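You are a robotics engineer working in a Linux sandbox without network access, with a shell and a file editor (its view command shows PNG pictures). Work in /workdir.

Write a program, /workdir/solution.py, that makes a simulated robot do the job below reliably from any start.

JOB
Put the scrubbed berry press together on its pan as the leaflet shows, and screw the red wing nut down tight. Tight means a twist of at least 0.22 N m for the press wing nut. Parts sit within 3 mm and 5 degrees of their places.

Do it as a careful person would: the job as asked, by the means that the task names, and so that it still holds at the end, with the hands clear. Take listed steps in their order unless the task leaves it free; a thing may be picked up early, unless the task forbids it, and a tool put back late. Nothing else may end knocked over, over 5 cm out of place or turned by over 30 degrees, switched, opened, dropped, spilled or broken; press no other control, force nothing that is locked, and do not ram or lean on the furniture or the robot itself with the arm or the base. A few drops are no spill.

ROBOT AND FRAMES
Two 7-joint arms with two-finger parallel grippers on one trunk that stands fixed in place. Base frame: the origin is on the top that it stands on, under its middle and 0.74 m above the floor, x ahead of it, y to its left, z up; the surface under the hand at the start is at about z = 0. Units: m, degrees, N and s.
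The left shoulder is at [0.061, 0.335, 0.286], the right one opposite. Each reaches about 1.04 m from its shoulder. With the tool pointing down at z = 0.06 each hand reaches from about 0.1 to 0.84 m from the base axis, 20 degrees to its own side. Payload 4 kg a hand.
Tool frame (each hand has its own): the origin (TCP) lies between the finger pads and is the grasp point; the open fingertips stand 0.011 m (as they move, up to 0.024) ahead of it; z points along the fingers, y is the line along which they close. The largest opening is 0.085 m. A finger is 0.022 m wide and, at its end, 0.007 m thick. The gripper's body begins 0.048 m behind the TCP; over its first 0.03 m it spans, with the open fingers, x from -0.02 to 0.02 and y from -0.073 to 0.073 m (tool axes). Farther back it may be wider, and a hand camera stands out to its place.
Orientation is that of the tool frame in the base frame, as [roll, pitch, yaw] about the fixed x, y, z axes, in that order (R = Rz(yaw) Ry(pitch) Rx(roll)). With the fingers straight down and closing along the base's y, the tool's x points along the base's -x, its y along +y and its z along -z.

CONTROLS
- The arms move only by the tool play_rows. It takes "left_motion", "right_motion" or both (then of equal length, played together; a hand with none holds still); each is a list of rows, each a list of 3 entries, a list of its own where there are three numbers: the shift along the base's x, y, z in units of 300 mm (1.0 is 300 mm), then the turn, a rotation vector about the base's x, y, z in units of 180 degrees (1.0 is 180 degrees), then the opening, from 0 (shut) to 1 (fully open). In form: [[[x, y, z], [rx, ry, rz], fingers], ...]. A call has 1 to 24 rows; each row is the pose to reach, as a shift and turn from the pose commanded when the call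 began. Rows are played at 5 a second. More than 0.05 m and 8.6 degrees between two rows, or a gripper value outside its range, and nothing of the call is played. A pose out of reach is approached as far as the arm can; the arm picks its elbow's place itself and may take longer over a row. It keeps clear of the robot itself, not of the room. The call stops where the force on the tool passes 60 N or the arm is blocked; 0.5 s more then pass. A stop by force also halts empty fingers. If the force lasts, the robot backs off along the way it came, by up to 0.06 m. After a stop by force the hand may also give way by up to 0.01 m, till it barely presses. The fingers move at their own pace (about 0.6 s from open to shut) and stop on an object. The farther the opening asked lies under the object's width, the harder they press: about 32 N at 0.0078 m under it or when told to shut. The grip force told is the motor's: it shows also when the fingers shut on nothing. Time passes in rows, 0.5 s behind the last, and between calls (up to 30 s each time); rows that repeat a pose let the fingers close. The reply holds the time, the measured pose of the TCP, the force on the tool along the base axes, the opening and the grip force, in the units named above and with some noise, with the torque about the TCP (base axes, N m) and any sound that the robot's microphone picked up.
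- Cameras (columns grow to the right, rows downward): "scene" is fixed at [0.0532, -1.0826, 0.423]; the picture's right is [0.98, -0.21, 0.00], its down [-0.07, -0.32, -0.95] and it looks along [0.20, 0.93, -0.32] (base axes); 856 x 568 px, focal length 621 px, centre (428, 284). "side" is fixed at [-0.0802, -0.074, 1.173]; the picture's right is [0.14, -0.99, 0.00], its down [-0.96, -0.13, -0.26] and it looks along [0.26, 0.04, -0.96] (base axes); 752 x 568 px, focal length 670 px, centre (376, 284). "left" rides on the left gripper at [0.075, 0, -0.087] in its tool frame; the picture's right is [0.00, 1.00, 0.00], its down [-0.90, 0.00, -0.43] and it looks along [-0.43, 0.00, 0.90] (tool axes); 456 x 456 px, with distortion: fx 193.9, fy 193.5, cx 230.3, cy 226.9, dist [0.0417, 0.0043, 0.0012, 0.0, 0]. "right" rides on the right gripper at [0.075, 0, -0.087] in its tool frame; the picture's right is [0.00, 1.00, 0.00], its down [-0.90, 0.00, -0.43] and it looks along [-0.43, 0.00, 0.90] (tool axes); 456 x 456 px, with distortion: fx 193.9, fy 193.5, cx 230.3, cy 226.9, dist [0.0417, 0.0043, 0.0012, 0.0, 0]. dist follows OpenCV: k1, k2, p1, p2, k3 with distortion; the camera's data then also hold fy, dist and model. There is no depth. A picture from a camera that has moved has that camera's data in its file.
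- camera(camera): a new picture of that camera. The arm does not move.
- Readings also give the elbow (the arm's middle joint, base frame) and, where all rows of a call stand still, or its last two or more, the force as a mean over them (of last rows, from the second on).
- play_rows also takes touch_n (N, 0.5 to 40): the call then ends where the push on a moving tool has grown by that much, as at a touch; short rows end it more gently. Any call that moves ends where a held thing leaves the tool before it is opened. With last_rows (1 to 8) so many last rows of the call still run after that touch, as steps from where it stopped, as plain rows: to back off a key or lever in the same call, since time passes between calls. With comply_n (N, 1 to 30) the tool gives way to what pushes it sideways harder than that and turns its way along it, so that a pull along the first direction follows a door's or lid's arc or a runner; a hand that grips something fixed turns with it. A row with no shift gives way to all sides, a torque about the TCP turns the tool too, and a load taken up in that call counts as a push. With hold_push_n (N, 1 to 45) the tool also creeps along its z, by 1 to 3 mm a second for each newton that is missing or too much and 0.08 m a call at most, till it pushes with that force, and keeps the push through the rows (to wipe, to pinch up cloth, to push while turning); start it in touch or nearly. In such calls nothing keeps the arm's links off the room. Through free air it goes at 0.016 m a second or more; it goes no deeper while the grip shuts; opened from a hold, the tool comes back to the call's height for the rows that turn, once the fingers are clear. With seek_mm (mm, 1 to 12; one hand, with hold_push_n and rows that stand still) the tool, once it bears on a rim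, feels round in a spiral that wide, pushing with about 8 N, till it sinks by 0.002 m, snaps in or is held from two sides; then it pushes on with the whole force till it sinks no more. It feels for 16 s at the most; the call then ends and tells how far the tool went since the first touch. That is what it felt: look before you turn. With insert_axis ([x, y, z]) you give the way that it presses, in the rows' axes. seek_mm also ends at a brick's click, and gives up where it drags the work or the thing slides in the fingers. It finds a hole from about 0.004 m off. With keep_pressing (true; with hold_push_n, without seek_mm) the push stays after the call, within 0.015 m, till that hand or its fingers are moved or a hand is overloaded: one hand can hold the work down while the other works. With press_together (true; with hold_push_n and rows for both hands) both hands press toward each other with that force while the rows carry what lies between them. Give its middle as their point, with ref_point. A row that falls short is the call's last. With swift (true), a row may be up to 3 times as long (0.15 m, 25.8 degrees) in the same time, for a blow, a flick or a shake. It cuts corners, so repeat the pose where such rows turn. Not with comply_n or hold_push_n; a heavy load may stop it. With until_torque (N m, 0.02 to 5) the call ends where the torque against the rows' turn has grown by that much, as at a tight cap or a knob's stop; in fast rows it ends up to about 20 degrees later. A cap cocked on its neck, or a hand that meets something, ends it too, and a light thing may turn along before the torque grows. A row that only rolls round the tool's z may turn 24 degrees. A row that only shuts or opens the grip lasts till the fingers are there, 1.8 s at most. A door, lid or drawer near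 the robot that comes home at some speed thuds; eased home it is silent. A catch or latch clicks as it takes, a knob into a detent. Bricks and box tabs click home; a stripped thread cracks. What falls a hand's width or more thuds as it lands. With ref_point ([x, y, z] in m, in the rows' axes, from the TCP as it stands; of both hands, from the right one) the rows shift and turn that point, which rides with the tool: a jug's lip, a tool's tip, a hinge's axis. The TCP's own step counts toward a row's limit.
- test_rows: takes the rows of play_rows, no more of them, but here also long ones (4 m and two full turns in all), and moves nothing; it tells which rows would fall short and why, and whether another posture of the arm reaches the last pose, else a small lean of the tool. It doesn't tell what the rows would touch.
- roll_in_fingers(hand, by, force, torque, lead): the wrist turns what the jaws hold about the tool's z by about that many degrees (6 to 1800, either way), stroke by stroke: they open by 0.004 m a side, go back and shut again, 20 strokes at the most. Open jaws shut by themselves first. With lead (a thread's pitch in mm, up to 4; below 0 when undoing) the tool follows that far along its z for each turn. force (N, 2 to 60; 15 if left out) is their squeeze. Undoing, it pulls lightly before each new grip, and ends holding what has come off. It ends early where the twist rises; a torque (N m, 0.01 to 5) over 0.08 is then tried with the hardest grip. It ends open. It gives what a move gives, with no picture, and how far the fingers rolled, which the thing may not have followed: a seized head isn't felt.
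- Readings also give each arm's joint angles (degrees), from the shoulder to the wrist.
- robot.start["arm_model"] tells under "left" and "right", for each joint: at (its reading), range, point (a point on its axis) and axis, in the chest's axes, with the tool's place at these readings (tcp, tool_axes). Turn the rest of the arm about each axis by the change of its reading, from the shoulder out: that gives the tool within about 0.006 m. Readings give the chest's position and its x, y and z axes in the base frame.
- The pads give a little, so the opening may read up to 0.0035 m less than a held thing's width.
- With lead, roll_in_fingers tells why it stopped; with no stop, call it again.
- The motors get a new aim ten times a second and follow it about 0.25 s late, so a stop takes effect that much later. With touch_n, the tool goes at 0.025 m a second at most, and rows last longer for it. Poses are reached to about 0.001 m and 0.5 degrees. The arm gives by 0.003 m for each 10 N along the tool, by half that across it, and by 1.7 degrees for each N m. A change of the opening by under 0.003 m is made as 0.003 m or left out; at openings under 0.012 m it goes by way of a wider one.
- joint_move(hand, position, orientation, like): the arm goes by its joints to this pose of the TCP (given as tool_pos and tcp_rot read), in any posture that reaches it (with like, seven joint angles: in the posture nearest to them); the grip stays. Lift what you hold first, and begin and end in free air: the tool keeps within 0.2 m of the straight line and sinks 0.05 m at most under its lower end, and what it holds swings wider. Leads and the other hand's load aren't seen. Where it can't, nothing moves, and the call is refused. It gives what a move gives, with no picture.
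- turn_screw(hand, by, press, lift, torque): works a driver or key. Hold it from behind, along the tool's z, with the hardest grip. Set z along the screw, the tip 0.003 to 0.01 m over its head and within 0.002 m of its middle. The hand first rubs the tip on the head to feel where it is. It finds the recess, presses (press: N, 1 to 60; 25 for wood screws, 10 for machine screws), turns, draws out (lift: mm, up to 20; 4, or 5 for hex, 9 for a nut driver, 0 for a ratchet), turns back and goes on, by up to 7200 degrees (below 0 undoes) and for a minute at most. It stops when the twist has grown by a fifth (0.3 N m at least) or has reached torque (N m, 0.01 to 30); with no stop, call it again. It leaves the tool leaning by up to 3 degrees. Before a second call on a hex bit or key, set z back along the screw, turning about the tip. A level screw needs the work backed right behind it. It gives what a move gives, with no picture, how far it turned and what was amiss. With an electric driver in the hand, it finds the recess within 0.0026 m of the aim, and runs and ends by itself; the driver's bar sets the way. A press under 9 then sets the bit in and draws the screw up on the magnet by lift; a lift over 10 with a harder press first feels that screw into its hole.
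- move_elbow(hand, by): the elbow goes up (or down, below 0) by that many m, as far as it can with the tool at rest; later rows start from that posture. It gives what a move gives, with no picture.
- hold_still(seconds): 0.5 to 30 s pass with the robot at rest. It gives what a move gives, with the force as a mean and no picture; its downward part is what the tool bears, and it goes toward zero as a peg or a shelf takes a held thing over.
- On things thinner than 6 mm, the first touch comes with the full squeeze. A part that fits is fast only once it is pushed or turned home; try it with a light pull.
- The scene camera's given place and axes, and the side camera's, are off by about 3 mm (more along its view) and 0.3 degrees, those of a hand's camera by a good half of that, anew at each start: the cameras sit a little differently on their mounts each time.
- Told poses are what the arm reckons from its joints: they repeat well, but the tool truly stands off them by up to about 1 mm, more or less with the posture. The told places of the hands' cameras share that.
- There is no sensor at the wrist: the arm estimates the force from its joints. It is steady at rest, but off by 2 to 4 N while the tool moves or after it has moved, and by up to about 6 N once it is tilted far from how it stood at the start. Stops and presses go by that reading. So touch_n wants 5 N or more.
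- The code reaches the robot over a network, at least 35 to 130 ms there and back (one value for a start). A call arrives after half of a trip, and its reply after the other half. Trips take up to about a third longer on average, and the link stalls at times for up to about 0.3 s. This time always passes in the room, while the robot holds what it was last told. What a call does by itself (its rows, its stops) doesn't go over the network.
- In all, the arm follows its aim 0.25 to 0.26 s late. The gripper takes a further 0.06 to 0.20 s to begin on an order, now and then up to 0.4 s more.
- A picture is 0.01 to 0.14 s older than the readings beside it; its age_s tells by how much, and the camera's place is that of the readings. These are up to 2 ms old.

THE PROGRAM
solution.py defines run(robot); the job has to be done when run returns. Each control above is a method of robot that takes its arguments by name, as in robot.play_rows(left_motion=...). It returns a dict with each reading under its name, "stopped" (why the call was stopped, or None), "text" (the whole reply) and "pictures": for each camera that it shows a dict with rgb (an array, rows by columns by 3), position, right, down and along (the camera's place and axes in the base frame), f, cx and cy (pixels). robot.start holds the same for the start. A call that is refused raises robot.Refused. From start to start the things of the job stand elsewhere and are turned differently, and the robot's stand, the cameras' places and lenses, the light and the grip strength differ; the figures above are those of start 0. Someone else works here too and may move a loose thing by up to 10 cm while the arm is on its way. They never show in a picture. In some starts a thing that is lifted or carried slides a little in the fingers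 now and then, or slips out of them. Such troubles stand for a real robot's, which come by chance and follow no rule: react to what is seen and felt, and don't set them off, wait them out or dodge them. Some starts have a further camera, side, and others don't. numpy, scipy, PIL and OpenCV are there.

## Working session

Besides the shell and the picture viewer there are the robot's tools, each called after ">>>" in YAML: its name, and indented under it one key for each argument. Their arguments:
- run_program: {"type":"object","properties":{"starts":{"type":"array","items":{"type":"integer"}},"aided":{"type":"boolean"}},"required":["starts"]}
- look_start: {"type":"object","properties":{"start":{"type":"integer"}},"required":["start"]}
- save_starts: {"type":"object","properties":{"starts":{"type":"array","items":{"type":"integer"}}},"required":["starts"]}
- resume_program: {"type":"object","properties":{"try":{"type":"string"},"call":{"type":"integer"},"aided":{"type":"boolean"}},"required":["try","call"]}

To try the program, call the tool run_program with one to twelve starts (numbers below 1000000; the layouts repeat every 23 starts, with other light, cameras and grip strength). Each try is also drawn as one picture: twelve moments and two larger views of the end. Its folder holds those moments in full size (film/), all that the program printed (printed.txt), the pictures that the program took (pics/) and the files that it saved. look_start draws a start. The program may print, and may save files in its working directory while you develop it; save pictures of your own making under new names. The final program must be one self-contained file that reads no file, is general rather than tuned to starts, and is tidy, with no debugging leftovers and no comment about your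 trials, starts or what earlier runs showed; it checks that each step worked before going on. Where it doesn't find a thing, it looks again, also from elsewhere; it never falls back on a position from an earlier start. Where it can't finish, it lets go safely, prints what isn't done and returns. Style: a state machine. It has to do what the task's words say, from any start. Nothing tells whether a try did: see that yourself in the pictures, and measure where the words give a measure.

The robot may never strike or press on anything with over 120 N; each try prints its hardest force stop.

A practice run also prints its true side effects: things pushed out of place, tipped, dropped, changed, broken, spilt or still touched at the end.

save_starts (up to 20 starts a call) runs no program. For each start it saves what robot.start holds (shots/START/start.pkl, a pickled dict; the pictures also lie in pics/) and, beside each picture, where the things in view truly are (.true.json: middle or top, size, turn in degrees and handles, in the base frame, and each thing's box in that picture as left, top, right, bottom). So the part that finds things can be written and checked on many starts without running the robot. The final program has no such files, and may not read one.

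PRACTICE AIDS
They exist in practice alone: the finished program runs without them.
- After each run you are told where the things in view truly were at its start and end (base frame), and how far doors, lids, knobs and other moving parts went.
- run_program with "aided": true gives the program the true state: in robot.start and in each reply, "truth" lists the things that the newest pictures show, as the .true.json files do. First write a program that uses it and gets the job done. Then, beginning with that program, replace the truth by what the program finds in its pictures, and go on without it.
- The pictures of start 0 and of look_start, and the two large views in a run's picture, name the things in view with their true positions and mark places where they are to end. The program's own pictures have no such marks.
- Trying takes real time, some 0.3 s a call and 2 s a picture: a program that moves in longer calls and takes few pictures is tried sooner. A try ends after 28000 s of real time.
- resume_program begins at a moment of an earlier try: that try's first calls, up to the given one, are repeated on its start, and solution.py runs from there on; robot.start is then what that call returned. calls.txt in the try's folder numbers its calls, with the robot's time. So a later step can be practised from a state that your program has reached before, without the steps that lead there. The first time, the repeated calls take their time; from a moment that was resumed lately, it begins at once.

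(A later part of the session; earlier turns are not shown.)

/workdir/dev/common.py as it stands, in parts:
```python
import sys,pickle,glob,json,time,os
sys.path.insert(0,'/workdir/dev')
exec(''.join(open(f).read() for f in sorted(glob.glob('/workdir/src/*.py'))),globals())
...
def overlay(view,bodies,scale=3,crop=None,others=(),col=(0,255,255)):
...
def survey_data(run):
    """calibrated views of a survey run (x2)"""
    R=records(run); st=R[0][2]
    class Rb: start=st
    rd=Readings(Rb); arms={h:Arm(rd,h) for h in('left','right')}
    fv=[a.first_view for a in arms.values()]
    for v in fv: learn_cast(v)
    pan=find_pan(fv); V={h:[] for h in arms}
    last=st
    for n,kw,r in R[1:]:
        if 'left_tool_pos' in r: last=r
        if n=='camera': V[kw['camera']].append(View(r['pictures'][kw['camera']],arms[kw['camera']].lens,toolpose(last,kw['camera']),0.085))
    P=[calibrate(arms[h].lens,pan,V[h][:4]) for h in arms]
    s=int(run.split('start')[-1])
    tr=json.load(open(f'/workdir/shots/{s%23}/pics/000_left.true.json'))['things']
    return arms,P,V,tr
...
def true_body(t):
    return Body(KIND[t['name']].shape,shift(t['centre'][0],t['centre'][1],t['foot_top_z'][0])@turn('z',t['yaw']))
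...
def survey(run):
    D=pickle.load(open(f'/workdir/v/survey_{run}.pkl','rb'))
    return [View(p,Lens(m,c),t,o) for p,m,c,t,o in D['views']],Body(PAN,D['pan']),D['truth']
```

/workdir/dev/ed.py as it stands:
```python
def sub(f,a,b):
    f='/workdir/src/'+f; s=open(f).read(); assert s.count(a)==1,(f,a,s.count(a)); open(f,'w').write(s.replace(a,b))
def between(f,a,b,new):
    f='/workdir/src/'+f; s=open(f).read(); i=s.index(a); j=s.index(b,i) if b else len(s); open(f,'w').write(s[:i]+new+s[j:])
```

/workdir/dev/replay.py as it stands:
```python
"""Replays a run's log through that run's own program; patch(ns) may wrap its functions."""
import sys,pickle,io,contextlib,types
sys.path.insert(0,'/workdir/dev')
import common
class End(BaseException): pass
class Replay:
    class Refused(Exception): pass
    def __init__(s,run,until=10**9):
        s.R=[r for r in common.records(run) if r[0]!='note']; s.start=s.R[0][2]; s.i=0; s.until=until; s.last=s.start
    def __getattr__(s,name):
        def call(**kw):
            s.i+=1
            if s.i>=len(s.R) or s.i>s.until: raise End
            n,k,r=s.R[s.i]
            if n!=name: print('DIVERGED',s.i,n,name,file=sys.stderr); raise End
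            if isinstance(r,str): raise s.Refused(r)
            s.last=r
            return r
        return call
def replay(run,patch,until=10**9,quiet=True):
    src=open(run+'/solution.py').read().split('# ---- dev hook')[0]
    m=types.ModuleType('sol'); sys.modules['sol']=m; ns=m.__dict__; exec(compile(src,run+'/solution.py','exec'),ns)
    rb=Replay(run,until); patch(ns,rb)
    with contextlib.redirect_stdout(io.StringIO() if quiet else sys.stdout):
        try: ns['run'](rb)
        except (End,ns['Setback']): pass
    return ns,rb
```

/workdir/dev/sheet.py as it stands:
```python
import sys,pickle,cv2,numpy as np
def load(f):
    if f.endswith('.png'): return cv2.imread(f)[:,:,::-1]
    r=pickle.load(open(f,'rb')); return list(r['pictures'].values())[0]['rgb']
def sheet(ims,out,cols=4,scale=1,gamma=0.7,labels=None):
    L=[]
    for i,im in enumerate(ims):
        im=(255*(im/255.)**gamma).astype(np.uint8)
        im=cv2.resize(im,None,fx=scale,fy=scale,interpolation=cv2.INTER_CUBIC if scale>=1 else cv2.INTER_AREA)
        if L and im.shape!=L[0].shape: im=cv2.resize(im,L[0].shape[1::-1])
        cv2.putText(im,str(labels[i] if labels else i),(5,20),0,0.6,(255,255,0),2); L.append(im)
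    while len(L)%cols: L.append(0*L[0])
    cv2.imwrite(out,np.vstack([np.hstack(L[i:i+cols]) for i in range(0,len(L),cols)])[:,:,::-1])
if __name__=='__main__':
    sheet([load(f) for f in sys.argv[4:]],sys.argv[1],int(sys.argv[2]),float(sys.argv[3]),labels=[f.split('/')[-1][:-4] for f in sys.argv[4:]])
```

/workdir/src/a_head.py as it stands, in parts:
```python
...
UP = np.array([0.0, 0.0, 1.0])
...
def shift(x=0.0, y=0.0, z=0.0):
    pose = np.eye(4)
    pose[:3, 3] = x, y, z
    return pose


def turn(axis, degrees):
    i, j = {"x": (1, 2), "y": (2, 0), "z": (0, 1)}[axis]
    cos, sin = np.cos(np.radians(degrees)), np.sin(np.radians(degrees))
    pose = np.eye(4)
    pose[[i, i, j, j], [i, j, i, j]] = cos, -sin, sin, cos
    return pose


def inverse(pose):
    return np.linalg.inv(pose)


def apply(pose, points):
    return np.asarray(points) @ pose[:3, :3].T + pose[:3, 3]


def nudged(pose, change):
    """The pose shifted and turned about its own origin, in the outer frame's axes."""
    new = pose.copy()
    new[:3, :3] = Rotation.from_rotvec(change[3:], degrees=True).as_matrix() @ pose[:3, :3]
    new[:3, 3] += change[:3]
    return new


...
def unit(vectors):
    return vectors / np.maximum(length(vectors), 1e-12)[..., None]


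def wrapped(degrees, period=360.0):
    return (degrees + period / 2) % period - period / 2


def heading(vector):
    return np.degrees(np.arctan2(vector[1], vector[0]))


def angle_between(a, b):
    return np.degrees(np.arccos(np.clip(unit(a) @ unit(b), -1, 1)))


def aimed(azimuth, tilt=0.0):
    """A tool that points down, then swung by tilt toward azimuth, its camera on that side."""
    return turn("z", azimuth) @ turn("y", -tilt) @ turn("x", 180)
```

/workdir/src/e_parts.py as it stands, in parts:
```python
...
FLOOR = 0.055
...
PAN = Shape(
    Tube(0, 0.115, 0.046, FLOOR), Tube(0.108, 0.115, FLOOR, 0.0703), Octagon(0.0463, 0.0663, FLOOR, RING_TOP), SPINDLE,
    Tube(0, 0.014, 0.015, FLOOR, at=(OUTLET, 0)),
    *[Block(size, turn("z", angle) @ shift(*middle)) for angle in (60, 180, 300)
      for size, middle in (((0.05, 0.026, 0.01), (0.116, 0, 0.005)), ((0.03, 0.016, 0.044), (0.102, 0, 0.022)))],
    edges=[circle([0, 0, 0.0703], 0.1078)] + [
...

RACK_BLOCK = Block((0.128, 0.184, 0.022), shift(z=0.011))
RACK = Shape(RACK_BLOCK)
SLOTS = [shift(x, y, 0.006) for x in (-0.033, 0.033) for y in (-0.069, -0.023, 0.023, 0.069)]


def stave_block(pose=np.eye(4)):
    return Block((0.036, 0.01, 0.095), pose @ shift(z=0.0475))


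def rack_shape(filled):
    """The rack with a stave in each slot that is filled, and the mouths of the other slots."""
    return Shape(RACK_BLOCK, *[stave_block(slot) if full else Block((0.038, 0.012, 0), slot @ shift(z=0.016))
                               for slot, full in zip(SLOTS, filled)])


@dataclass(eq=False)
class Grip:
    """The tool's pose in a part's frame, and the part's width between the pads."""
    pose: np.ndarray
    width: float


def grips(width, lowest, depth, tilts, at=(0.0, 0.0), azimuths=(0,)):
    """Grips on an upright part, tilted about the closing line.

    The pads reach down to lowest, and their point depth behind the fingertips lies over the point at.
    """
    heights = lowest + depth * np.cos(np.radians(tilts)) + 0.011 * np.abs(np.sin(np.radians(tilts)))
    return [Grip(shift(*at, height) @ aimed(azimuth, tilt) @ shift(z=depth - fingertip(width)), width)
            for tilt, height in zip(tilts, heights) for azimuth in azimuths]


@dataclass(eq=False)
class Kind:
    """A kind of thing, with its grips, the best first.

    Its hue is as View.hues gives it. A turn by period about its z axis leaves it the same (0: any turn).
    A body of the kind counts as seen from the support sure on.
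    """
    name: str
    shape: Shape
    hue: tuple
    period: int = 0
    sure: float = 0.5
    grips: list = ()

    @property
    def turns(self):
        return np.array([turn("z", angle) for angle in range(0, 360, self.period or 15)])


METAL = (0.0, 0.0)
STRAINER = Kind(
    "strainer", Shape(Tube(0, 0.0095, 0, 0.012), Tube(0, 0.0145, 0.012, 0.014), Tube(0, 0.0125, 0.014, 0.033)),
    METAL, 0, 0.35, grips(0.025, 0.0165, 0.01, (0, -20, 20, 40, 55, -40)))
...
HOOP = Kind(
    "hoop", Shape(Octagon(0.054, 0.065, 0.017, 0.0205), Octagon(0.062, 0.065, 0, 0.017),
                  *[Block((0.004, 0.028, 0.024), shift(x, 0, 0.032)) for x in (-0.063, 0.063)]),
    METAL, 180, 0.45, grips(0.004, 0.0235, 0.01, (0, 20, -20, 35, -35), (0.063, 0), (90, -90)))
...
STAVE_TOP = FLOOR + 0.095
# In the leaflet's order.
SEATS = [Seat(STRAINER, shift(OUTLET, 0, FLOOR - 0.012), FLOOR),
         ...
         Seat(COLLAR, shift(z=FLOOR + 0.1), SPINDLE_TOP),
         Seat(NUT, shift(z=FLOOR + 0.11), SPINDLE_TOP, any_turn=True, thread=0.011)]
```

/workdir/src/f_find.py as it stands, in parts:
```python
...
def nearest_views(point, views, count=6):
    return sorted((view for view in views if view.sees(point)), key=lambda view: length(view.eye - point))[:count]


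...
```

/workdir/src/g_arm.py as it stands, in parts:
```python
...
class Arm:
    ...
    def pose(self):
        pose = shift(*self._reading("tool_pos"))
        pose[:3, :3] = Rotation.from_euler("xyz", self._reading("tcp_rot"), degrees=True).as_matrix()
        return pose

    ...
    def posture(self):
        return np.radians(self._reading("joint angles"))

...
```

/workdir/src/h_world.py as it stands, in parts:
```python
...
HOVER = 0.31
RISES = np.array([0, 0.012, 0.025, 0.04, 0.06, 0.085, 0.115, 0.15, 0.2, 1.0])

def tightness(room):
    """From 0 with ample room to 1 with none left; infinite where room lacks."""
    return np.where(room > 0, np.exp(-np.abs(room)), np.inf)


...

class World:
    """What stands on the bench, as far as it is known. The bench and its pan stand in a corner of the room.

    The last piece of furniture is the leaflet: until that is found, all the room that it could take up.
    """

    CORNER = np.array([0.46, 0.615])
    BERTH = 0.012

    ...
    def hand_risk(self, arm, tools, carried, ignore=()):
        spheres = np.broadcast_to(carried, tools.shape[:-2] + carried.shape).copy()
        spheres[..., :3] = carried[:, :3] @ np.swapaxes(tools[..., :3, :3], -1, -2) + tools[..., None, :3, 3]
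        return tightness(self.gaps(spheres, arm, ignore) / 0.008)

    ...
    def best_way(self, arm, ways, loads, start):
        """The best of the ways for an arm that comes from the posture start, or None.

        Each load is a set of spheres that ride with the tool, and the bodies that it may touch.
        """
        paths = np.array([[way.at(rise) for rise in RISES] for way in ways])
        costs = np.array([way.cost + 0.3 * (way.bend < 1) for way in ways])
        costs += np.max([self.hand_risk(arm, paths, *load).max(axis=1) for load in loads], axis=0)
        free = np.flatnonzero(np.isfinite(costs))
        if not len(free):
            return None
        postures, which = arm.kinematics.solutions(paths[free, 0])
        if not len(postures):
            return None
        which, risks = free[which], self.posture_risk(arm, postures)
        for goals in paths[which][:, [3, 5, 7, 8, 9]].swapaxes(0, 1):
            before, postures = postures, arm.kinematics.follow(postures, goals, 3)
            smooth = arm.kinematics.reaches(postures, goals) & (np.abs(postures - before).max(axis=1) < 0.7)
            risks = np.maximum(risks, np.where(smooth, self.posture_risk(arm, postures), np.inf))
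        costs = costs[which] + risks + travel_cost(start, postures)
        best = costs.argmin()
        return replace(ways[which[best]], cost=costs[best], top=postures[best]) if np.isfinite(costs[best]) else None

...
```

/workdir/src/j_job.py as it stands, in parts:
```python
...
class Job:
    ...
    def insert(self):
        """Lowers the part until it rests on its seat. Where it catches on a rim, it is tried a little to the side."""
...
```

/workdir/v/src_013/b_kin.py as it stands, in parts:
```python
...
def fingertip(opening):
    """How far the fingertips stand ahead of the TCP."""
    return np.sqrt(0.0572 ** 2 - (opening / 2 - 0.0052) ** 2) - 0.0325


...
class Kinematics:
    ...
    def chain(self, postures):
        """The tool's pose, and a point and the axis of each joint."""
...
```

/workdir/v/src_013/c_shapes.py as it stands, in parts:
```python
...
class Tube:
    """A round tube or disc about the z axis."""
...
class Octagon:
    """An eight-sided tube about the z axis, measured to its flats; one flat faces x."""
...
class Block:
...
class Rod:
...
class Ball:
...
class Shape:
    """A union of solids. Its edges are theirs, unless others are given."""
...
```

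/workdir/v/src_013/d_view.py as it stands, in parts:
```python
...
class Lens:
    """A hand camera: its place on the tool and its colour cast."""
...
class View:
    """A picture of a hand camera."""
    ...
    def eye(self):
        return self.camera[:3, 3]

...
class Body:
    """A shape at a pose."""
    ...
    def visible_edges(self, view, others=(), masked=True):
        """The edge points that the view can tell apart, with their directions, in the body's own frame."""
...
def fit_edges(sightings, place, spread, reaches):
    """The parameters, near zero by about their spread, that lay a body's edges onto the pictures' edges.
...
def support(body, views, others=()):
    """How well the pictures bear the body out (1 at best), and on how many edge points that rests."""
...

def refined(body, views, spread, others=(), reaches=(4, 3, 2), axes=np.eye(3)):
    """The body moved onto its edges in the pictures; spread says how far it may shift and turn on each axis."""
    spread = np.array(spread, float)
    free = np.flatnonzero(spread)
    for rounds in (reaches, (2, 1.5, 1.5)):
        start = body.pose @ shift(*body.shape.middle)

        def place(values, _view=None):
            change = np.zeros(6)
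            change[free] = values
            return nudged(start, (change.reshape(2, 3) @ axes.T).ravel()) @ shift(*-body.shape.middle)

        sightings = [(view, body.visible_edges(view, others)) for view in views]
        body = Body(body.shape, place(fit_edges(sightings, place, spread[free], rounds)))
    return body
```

View /workdir/v/o.png

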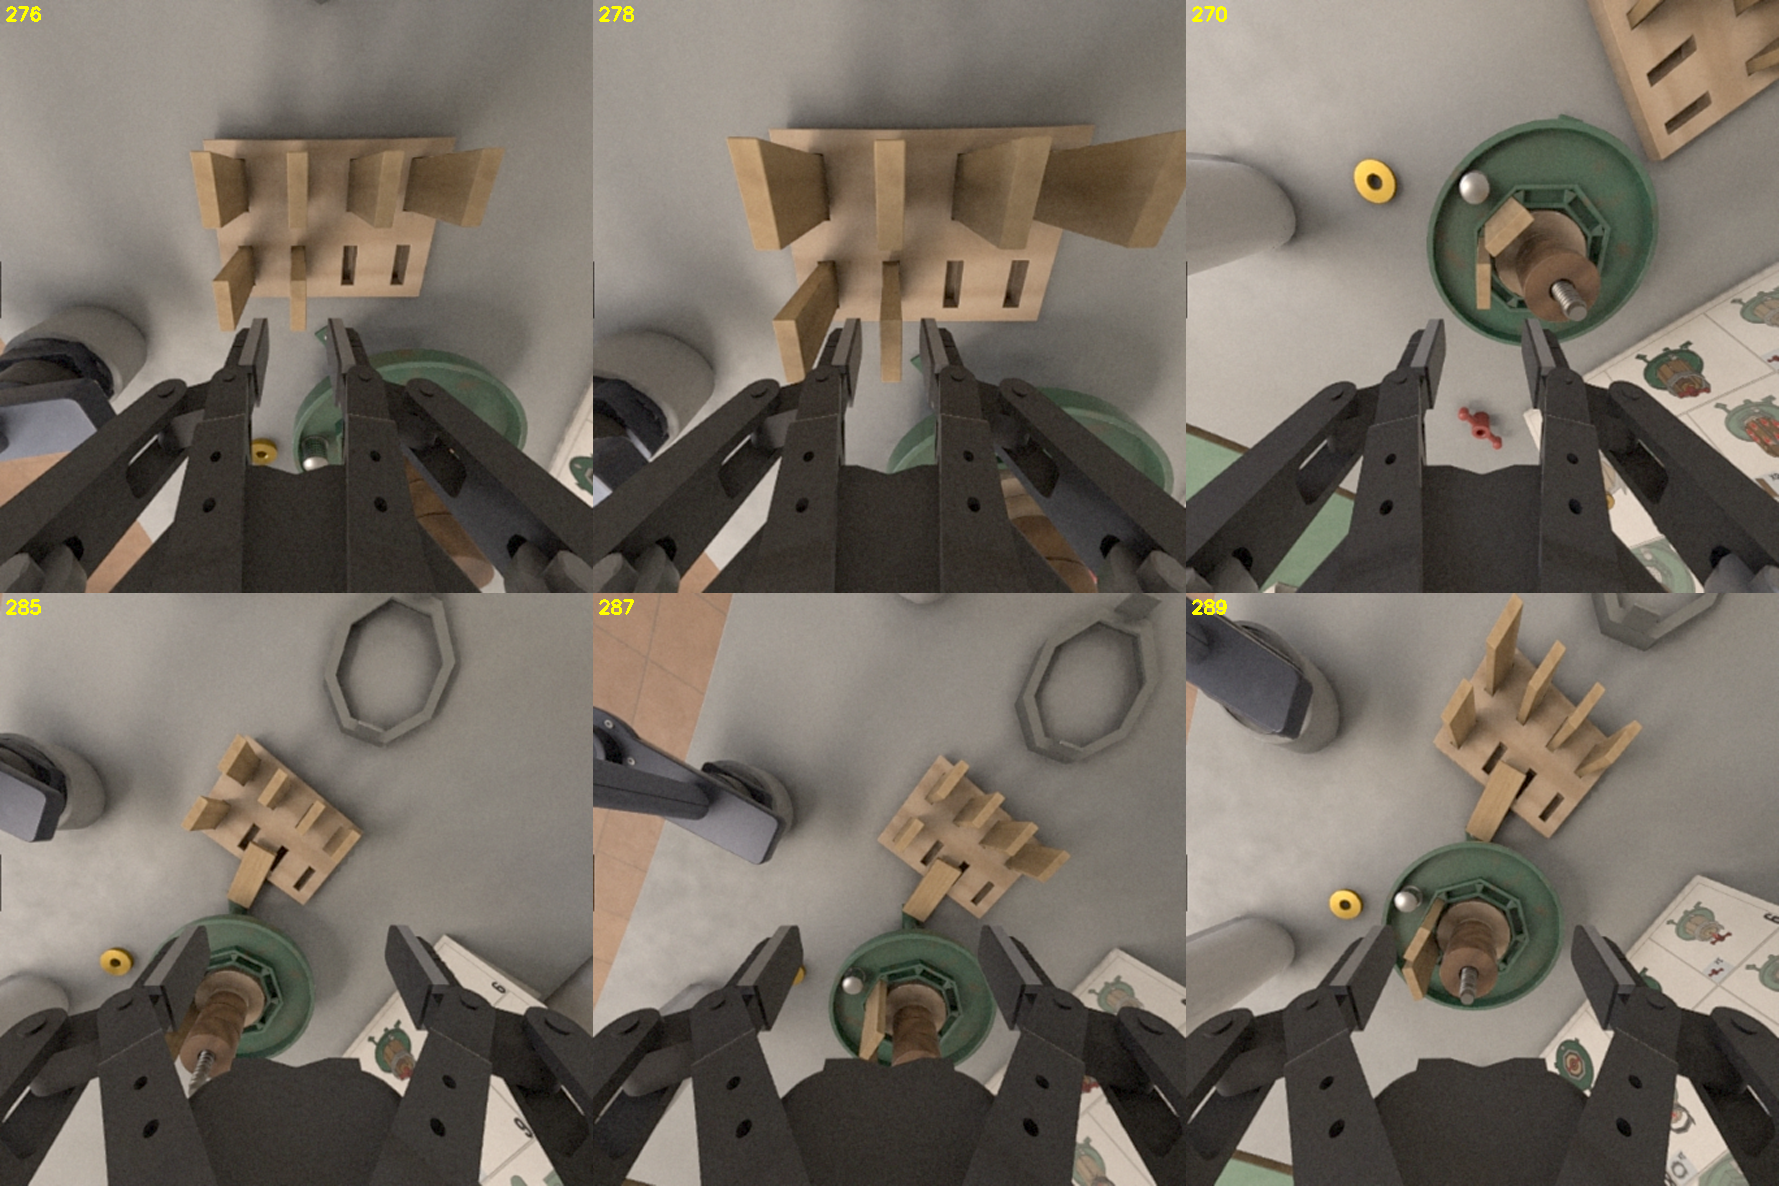

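```bash
cd /workdir; cat > dev/t12.py <<'E'
from common import *
LUGS=Shape(*HOOP.shape.solids,edges=[e for s in HOOP.shape.solids[2:] for e in s.rims if e[:,2].max()>0.022])
for f in sorted(glob.glob('/workdir/v/survey_*.pkl')):
    run=f.split('survey_')[1][:-4]; V,pan,tr=survey(run)
    s=int(run.split('start')[1]); tr=json.load(open(f'/workdir/shots/{s%23}/pics/000_left.true.json'))['things']
    t=next((t for t in tr if t['name']=='basket hoop'),None)
    if not t: print(run,'no truth'); continue
    b=true_body(t); line=run
    for n in (6,12):
        near=nearest_views(b.middle,V,n); out=[]
        c=refined(Body(b.shape,b.pose@turn('z',45)),near,(0.004,0.004,0,0,0,5),[pan])
        for a in (-45,0,45,90):
            sc=support(Body(LUGS,c.pose@turn('z',a)),near,[pan]); out.append(round(sc[0],2))
        line+=f' {out} {sc[1]}'
    print(line)
E
python3 dev/t12.py; grep -n "hoop" runs/016_start14/printed.txt | grep -v '^[0-9]*:   #' | cut -c1-150 | head -20
```

```text
016_start0 [np.float64(0.53), np.float64(0.29), np.float64(0.48), np.float64(0.44)] 164 [np.float64(0.53), np.float64(0.29), np.float64(0.48), np.float64(0.44)] 164
016_start1 [np.float64(0.5), np.float64(0.37), np.float64(0.43), np.float64(0.32)] 214 [np.float64(0.5), np.float64(0.37), np.float64(0.43), np.float64(0.32)] 214
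016_start12 [np.float64(0.69), np.float64(0.31), np.float64(0.28), np.float64(0.46)] 153 [np.float64(0.69), np.float64(0.31), np.float64(0.28), np.float64(0.46)] 153
016_start13 [np.float64(0.54), np.float64(0.46), np.float64(0.46), np.float64(0.39)] 196 [np.float64(0.54), np.float64(0.46), np.float64(0.46), np.float64(0.39)] 196
016_start14 [np.float64(0.5), np.float64(0.41), np.float64(0.35), np.float64(0.51)] 121 [np.float64(0.5), np.float64(0.41), np.float64(0.35), np.float64(0.51)] 121
016_start2 [np.float64(0.56), np.float64(0.4), np.float64(0.36), np.float64(0.35)] 212 [np.float64(0.56), np.float64(0.4), np.float64(0.36), np.float64(0.35)] 212
016_start5 [np.float64(0.66), np.float64(0.32), np.float64(0.5), np.float64(0.41)] 165 [np.float64(0.66), np.float64(0.32), np.float64(0.5), np.float64(0.41)] 165
016_start6 [np.float64(0.68), np.float64(0.28), np.float64(0.38), np.float64(0.39)] 267 [np.float64(0.68), np.float64(0.28), np.float64(0.38), np.float64(0.39)] 267
016_start7 [np.float64(0.65), np.float64(0.24), np.float64(0.32), np.float64(0.44)] 155 [np.float64(0.65), np.float64(0.24), np.float64(0.32), np.float64(0.44)] 155
016_start8 [np.float64(0.51), np.float64(0.22), np.float64(0.33), np.float64(0.29)] 209 [np.float64(0.51), np.float64(0.22), np.float64(0.33), np.float64(0.29)] 209
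43:@37 found hoop [[0.389, 0.412]]
572:@423 CHOOSE hoop 14 left grip 0 slant 0 cost 1.0 [388.9, 411.8] cpu 59
579:@429 sight hoop True [0.69, 381.0] [0.5, 0.5] err [1.4, 0.4, 0.0] tilt 0
582:@431 sight hoop True [0.67, 409.0] [0.1, -0.1] err [1.5, 0.2, 0.0] tilt 0
585:@433 sight hoop True [0.72, 352.0] [0.0, -0.3] err [1.5, -0.1, 0.0] tilt 0
606:@449 release hoop off [-0.4, 0.1, -3.8]
611:@453 sight hoop False [0.33, 347.0] [0.0, 0.0] err [0.5, 0.5, 11.3] tilt 0
613:Setback in check: the hoop is not seen in its place
621:@461 found hoop []
646:@485 found hoop [[0.389, 0.412]]
647:@485 CHOOSE hoop 14 left grip 1 slant 0 cost 1.0 [388.7, 411.6] cpu 79
654:@491 sight hoop True [0.6, 382.0] [0.2, 0.9] err [0.9, 0.5, 0.0] tilt 0
657:@493 sight hoop True [0.59, 408.0] [0.1, -0.1] err [1.0, 0.4, 0.0] tilt 0
660:@495 sight hoop True [0.6, 347.0] [-0.1, -0.0] err [1.0, 0.3, 0.0] tilt 0
679:@509 release hoop off [-0.0, 0.2, -4.8]
684:@513 sight hoop False [0.31, 355.0] [0.0, 0.0] err [0.6, 0.4, 11.0] tilt 0
686:Setback in check: the hoop is not seen in its place
694:@521 found hoop []
715:@541 found hoop [[0.389, 0.412]]
716:@541 CHOOSE hoop 14 right grip 2 slant 1 cost 1.2 [389.3, 412.1] cpu 100
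```

```bash
cd /workdir; cat > dev/t13.py <<'E'
"""hoop approach views -> v/hoop.pkl"""
from replay import *
import numpy as np
out=[]
for run in sys.argv[1:]:
    def patch(ns,rb):
        f=ns['Job'].sight
        def g(s,part,views):
            r=f(s,part,views)
            if part.kind.name=='hoop' and part.pose[2,3]<0.01:
                v=views[-1]; tr=[t for t in rb.last.get('truth') or () if t['name']=='basket hoop']
                out.append(dict(run=run,i=rb.i,n=len(views),pose=part.pose.copy(),pan=s.world.pan.pose,raw=(rb.last['pictures'][s.task.arm.hand],v.lens.mount,v.lens.cast,v.tool,min(.085,s.task.arm.opening)),truth=tr[0] if tr else None))
            return r
        ns['Job'].sight=g
    replay(run,patch)
pickle.dump(out,open('/workdir/v/hoop_%s.pkl'%sys.argv[1].split('/')[-1],'wb')); print(len(out))
E
(python3 dev/t13.py runs/016_start{1,5,6,12} & python3 dev/t13.py runs/016_start{14,2,8,13}; wait) 2>&1 | tail
```

```text
12
21
```

```bash
cd /workdir; cat > dev/t14.py <<'E'
from common import *
LUGS=Shape(*HOOP.shape.solids,edges=[e for s in HOOP.shape.solids[2:] for e in s.rims if e[:,2].max()>0.022])
ims=[]
for f in sorted(glob.glob('/workdir/v/hoop_*.pkl')):
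  for c in pickle.load(open(f,'rb')):
    p,m,cast,tool,op=c['raw']; v=View(p,Lens(m,cast),tool,op); pan=Body(PAN,c['pan'])
    d=round(wrapped(c['truth']['yaw']-heading(c['pose'][:2,0]),180)/45)*45
    pose=c['pose']@turn('z',d)
    print(c['run'],c['i'],c['n'],d,*[[float(round(support(Body(S,pose@turn('z',a)),[v],[pan])[0],2)) for a in (0,45,90,135)] for S in (HOOP.shape,LUGS)])
    if c['n']==1: ims.append(overlay(v,[Body(LUGS,pose)],2,200))
sheet(ims,'/workdir/v/o.png',4,1)
E
python3 dev/t14.py
```

```text
runs/016_start1 438 1 0 [0.77, 0.71, 0.65, 0.62] [0.59, 0.2, 0.35, 0.27]
runs/016_start1 440 2 0 [0.75, 0.68, 0.7, 0.56] [0.62, 0.28, 0.5, 0.1]
runs/016_start1 442 3 0 [0.76, 0.7, 0.67, 0.56] [0.65, 0.27, 0.32, -0.02]
runs/016_start5 434 1 0 [0.83, 0.7, 0.66, 0.64] [0.76, 0.09, 0.03, 0.05]
runs/016_start5 436 2 0 [0.85, 0.71, 0.7, 0.69] [0.77, 0.08, 0.03, -0.03]
runs/016_start5 438 3 0 [0.79, 0.65, 0.67, 0.68] [0.8, -0.08, -0.05, -0.09]
runs/016_start6 431 1 0 [0.87, 0.71, 0.72, 0.67] [0.82, -0.09, 0.17, 0.15]
runs/016_start6 433 2 0 [0.85, 0.7, 0.77, 0.66] [0.84, 0.04, 0.31, -0.02]
runs/016_start6 435 3 0 [0.79, 0.69, 0.71, 0.64] [0.69, -0.03, 0.21, -0.03]
runs/016_start12 429 1 0 [0.82, 0.74, 0.66, 0.6] [0.77, 0.26, 0.3, 0.21]
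runs/016_start12 431 2 0 [0.81, 0.73, 0.74, 0.59] [0.76, 0.3, 0.43, 0.02]
runs/016_start12 433 3 0 [0.81, 0.72, 0.69, 0.6] [0.79, 0.23, 0.29, 0.01]
runs/016_start14 429 1 45 [0.83, 0.72, 0.67, 0.7] [0.63, 0.18, 0.14, 0.15]
runs/016_start14 431 2 45 [0.83, 0.78, 0.68, 0.67] [0.72, 0.3, 0.01, 0.15]
runs/016_start14 433 3 45 [0.85, 0.77, 0.72, 0.72] [0.64, 0.17, 0.0, 0.21]
runs/016_start14 491 1 45 [0.7, 0.6, 0.62, 0.61] [0.52, 0.14, 0.01, 0.19]
runs/016_start14 493 2 45 [0.69, 0.65, 0.62, 0.59] [0.46, 0.2, 0.1, 0.17]
runs/016_start14 495 3 45 [0.7, 0.61, 0.6, 0.6] [0.5, 0.09, -0.02, 0.23]
runs/016_start14 545 1 90 [0.75, 0.62, 0.64, 0.64] [0.62, 0.16, 0.09, 0.3]
runs/016_start14 547 2 90 [0.73, 0.59, 0.62, 0.62] [0.57, 0.01, 0.1, 0.26]
runs/016_start14 549 3 90 [0.75, 0.59, 0.63, 0.71] [0.48, -0.0, 0.14, 0.26]
runs/016_start14 602 1 0 [0.81, 0.77, 0.66, 0.61] [0.76, 0.29, 0.3, 0.22]
runs/016_start14 604 2 0 [0.8, 0.72, 0.74, 0.6] [0.75, 0.18, 0.44, 0.03]
runs/016_start14 606 3 0 [0.82, 0.75, 0.72, 0.62] [0.77, 0.19, 0.33, -0.0]
runs/016_start2 427 1 0 [0.82, 0.68, 0.67, 0.62] [0.66, -0.04, 0.14, 0.12]
runs/016_start2 429 2 0 [0.82, 0.67, 0.74, 0.63] [0.75, 0.04, 0.37, -0.02]
runs/016_start2 431 3 0 [0.82, 0.69, 0.7, 0.65] [0.83, 0.04, 0.15, -0.02]
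runs/016_start8 477 1 0 [0.78, 0.66, 0.66, 0.6] [0.71, -0.04, 0.16, 0.16]
runs/016_start8 479 2 0 [0.79, 0.68, 0.72, 0.61] [0.73, 0.04, 0.28, -0.03]
runs/016_start8 481 3 0 [0.77, 0.68, 0.7, 0.62] [0.67, -0.01, 0.19, -0.06]
runs/016_start13 479 1 0 [0.82, 0.69, 0.69, 0.65] [0.62, -0.04, 0.15, 0.16]
runs/016_start13 481 2 0 [0.83, 0.71, 0.77, 0.67] [0.71, 0.06, 0.32, 0.04]
runs/016_start13 483 3 0 [0.85, 0.73, 0.74, 0.68] [0.79, 0.07, 0.15, -0.01]
```

View /workdir/v/o.png

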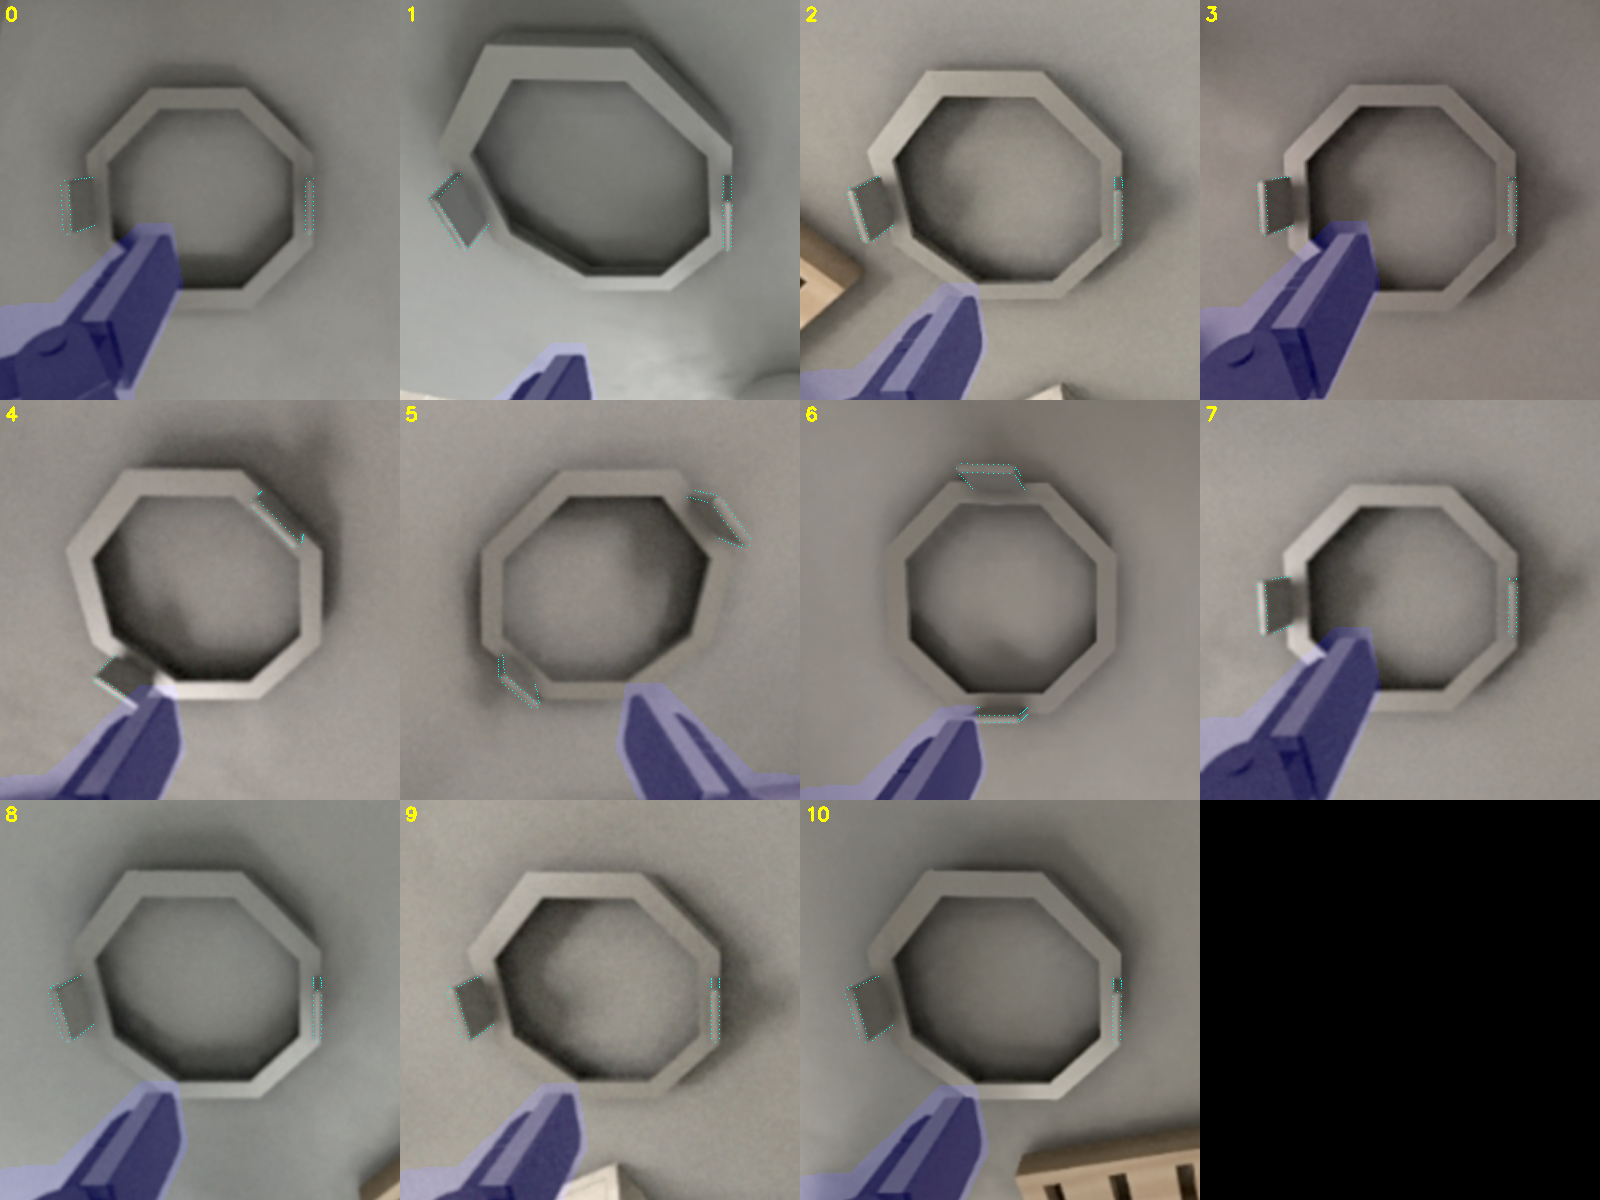

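```bash
cd /workdir; cp -r src v/src_016; cat > /tmp/e1.py <<'E'
import sys; sys.path.insert(0,'/workdir/dev')
from ed import *
# ---- parts
between('e_parts.py','RACK_BLOCK = ','# In the leaflet','''RACK_BLOCK = Block((0.128, 0.184, 0.022), shift(z=0.011))
SLOTS = [shift(x, y, 0.006) for x in (-0.033, 0.033) for y in (-0.069, -0.023, 0.023, 0.069)]
SLOT_DEPTH = 0.016


def stave_block(pose=np.eye(4)):
    return Block((0.036, 0.01, 0.095), pose @ shift(z=0.0475))


def rack_shape(filled):
    """The rack with a stave in each slot that is filled, and the mouths of the other slots."""
    return Shape(RACK_BLOCK, *[stave_block(slot) if full else Block((0.038, 0.012, 0), slot @ shift(z=SLOT_DEPTH))
                               for slot, full in zip(SLOTS, filled)])


RACK = rack_shape([False] * len(SLOTS))
LUGS = [Block((0.004, 0.028, 0.024), shift(x, 0, 0.032)) for x in (-0.063, 0.063)]
FACE_DOWN = shift(-0.0475, 0, 0.005) @ turn("y", 90) @ turn("z", 90)
ON_EDGE = shift(-0.0475, 0, 0.018) @ turn("y", 90)


@dataclass(eq=False)
class Grip:
    """The tool's pose in a part's frame, and the part's width between the pads."""
    pose: np.ndarray
    width: float


def grips(width, lowest, depth, tilts, at=(0.0, 0.0), azimuths=(0,), rest=np.eye(4)):
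    """Grips, tilted about the closing line, on a part that has the pose rest.

    The pads reach down to lowest, and their point depth behind the fingertips lies over the point at.
    """
    heights = lowest + depth * np.cos(np.radians(tilts)) + 0.011 * np.abs(np.sin(np.radians(tilts)))
    return [Grip(inverse(rest) @ shift(*at, height) @ aimed(azimuth, tilt) @ shift(z=depth - fingertip(width)), width)
            for tilt, height in zip(tilts, heights) for azimuth in azimuths]


@dataclass(eq=False)
class Kind:
    """A kind of thing.

    Its hue is as View.hues gives it. A turn by period about its z axis leaves it the same (0: any turn).
    A body of the kind counts as seen from the support sure on. Its grips are listed best first; the spare ones serve
    only to put it where it can be gripped anew. lying holds its poses on the bench when toppled, its top toward x.
    """
    name: str
    shape: Shape
    hue: tuple
    period: int = 0
    sure: float = 0.5
    grips: list = field(default_factory=list)
    spare_grips: list = field(default_factory=list)
    lying: tuple = ()

    @property
    def turns(self):
        return np.array([turn("z", angle) for angle in range(0, 360, self.period or 15)])


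METAL = (0.0, 0.0)
STRAINER = Kind(
    "strainer", Shape(Tube(0, 0.0095, 0, 0.012), Tube(0, 0.0145, 0.012, 0.014), Tube(0, 0.0125, 0.014, 0.033)),
    METAL, 0, 0.35, grips(0.025, 0.0165, 0.01, (0, -20, 20, 40, 55, -40)), grips(0.025, 0.0165, 0.006, (65, 75)))
DRAIN_PLATE = Kind(
    "drain plate", Shape(Tube(0.00775, 0.045, 0, 0.0035), Tube(0.00775, 0.0115, 0.0035, 0.02)),
    METAL, 0, 0.5, grips(0.023, 0.0045, 0.009, (50, 56, -42, 0, 14)), grips(0.023, 0.0045, 0.004, (64,)))
PRESS_PLATE = Kind(
    "press plate", Shape(Tube(0.0125, 0.045, 0, 0.016), Tube(0.0125, 0.025, 0.016, 0.03)),
    (0.15, 0.17), 0, 0.55, grips(0.05, 0.017, 0.01, (40, 50, -38, 0, 20)), grips(0.05, 0.017, 0.004, (60, 70)))
SPACER = Kind(
    "spacer", Shape(Tube(0.00775, 0.027, 0, 0.022)),
    (0.26, 0.21), 0, 0.55, grips(0.054, 0.002, 0.01, (40, 25, 50, 0, -35)), grips(0.054, 0.005, 0.004, (56, 64)))
STAVE = Kind(
    "stave", Shape(stave_block()),
    (0.2, 0.29), 180, 0.3, grips(0.01, 0.077, 0.009, (0,)) + grips(0.01, 0.072, 0.01, (-20, 20, -35, 35, 50)),
    grips(0.036, 0.0015, 0.002, (-40, -30), (0.03, 0), rest=FACE_DOWN)
    + grips(0.036, 0.0015, 0.002, (45, 55), (0.03, 0), (180,), FACE_DOWN)
    + [grip for width, lowest, rest in ((0.036, 0.0015, FACE_DOWN), (0.01, 0.015, ON_EDGE)) for x in (0, 0.03, -0.03)
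       for grip in grips(width, lowest, 0.004, (0, 35), (x, 0), (0, 180), rest)],
    (FACE_DOWN, ON_EDGE))
HOOP = Kind(
    "hoop", Shape(Octagon(0.054, 0.065, 0.017, 0.0205), Octagon(0.062, 0.065, 0, 0.017), *LUGS),
    METAL, 180, 0.45, grips(0.004, 0.0235, 0.01, (0, 20, -20, 35, -35), (0.063, 0), (90, -90)),
    [grip for angle in (45, 90, 135) for grip in grips(0.011, 0.004, 0.01, (0,), (0.0595, 0), (90, -90), turn("z", angle))])
COLLAR = Kind(
    "collar", Shape(Tube(0.00775, 0.022, 0, 0.01)),
    (0.24, 0.9), 0, 0.5, grips(0.044, 0.001, 0.005, (0,)) + grips(0.044, 0.001, 0.012, (35, 50, -35)),
    grips(0.044, 0.001, 0.003, (54, 60)))
NUT = Kind(
    "wing nut", Shape(Tube(0.0075, 0.0155, 0, 0.03),
                      *[Rod((side * 0.016, 0, 0.021), (side * 0.045, 0, 0.021), 0.0055) for side in (-1, 1)],
                      *[Ball((side * 0.05, 0, 0.021), 0.0095) for side in (-1, 1)]),
    (0.8, 0.08), 180, 0.45, grips(0.031, 0.008, 0.01, (0,)),
    grips(0.031, 0.008, 0.01, (20, -20, 40, 55))
    + [Grip(shift(0.0285, 0, 0.021) @ turn("x", lean) @ aimed(azimuth) @ shift(z=0.007 - fingertip(0.011)), 0.011)
       for lean in (0, 30, -30, 50, -50) for azimuth in (0, 180)]
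    + grips(0.019, 0.01, 0.006, (0, 30, 55), (0.05, 0), (180,)))
FULL_RACK = Kind(
    "stave rack", Shape(RACK_BLOCK, *map(stave_block, SLOTS),
                        edges=[edge for edge in RACK_BLOCK.rims if edge[:, 2].min() > 0.02]), (0.19, 0.24), 180)


@dataclass(eq=False)
class Seat:
    """Where a part is put, in the pan's frame, and the height at which its origin first meets its guide.

    Where it is only set down, it may stop short by as much as short; the nut is screwed over that stretch.
    """
    kind: Kind
    pose: np.ndarray
    entry: float
    any_turn: bool = False
    short: float = 0.0


STAVE_TOP = FLOOR + 0.095
''')
sub('e_parts.py','any_turn=True, thread=0.011)]','any_turn=True, short=0.011)]')
# ---- view
between('d_view.py','def refined(',None,'''def refined(body, views, spread, others=(), reaches=(4, 3, 2), axes=np.eye(3)):
    """The body moved onto its edges in the pictures; spread says how far it may shift and turn on each of the axes."""
    spread = np.array(spread, float)
    free = np.flatnonzero(spread)
    for rounds in (reaches, (2, 1.5, 1.5)):
        start = body.pose @ shift(*body.shape.middle)

        def place(values, _view=None):
            change = np.zeros(6)
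            change[free] = values
            return nudged(start, (change.reshape(2, 3) @ axes.T).ravel()) @ shift(*-body.shape.middle)

        sightings = [(view, body.visible_edges(view, others)) for view in views]
        body = Body(body.shape, place(fit_edges(sightings, place, spread[free], rounds)))
    return body
''')
sub('d_view.py','''    @property
    def points(self):
        return apply(self.pose, self.shape.points)
''','''    @property
    def points(self):
        return apply(self.pose, self.shape.points)

    @property
    def upright(self):
        return angle_between(self.pose[:3, 2], UP) < 4
''')
# ---- arm
sub('g_arm.py','''    @property
    def opening(self):''','''    @property
    def wrist_turn(self):
        """How far the last joint is turned counterclockwise, as seen from above."""
        return np.degrees(self.posture[6]) * np.sign(self.kinematics.chain(self.posture[None])[2][0, 6, 2])

    @property
    def opening(self):''')
# ---- world
between('h_world.py','RISES = ','def tightness','''RISES = np.array([0, 0.005, 0.008, 0.012, 0.025, 0.04, 0.06, 0.085, 0.115, 0.15, 0.2, 1.0])
# The courses of ways: at each corner the rise, and how far the tool has drawn back toward the wrist.
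STRAIGHT = np.array([(0.0, 0.0)])
SLANTED = np.array([(0.006, 0.0), (0.04, 0.04), (0.25, 0.09)])
FLAT = np.array([(0.002, 0.0), (0.012, 0.06), (0.25, 0.1)])


''')
between('h_world.py','@dataclass(eq=False)\nclass Way','class World','''@dataclass(eq=False)
class Way:
    """A path between a tool pose and the free air above it, where the arm has the posture top."""
    end: np.ndarray
    course: np.ndarray = field(default_factory=lambda: STRAIGHT)
    cost: float = 0.0
    top: np.ndarray = None

    def at(self, rise):
        rise = min(rise, HOVER - self.end[2, 3])
        back = unit(-(self.end[:3, 2] + 0.1 * self.end[:3, 0]) * [1, 1, 0])
        return shift(*(rise * UP + np.interp(rise, *self.course.T) * back)) @ self.end

    def between(self, start, stop):
        """The poses to go through from one rise to another."""
        corners = [rise for rise in self.course[:2, 0] if min(start, stop) < rise < max(start, stop)]
        return [self.at(rise) for rise in sorted(corners, reverse=stop < start) + [stop]]


''')
sub('h_world.py','''        Each load is a set of spheres that ride with the tool, and the bodies that it may touch.
        """
        paths = np.array([[way.at(rise) for rise in RISES] for way in ways])
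        costs = np.array([way.cost + 0.3 * (way.bend < 1) for way in ways])
        costs += np.max([self.hand_risk(arm, paths, *load).max(axis=1) for load in loads], axis=0)
''','''        Each load is a set of spheres that ride with the tool from some height up, and the bodies that it may touch.
        """
        paths = np.array([[way.at(rise) for rise in RISES] for way in ways])
        costs = np.array([0.3 * way.course.any() for way in ways])
        costs += np.max([np.where(paths[..., 2, 3] < lowest, 0.0, self.hand_risk(arm, paths, spheres, ignore))
                         for spheres, lowest, ignore in loads], axis=(0, 2))
''')
sub('h_world.py','[:, [3, 5, 7, 8, 9]]','[:, [5, 7, 9, 10, 11]]')
E
python3 /tmp/e1.py
```

```text
(no output)
```

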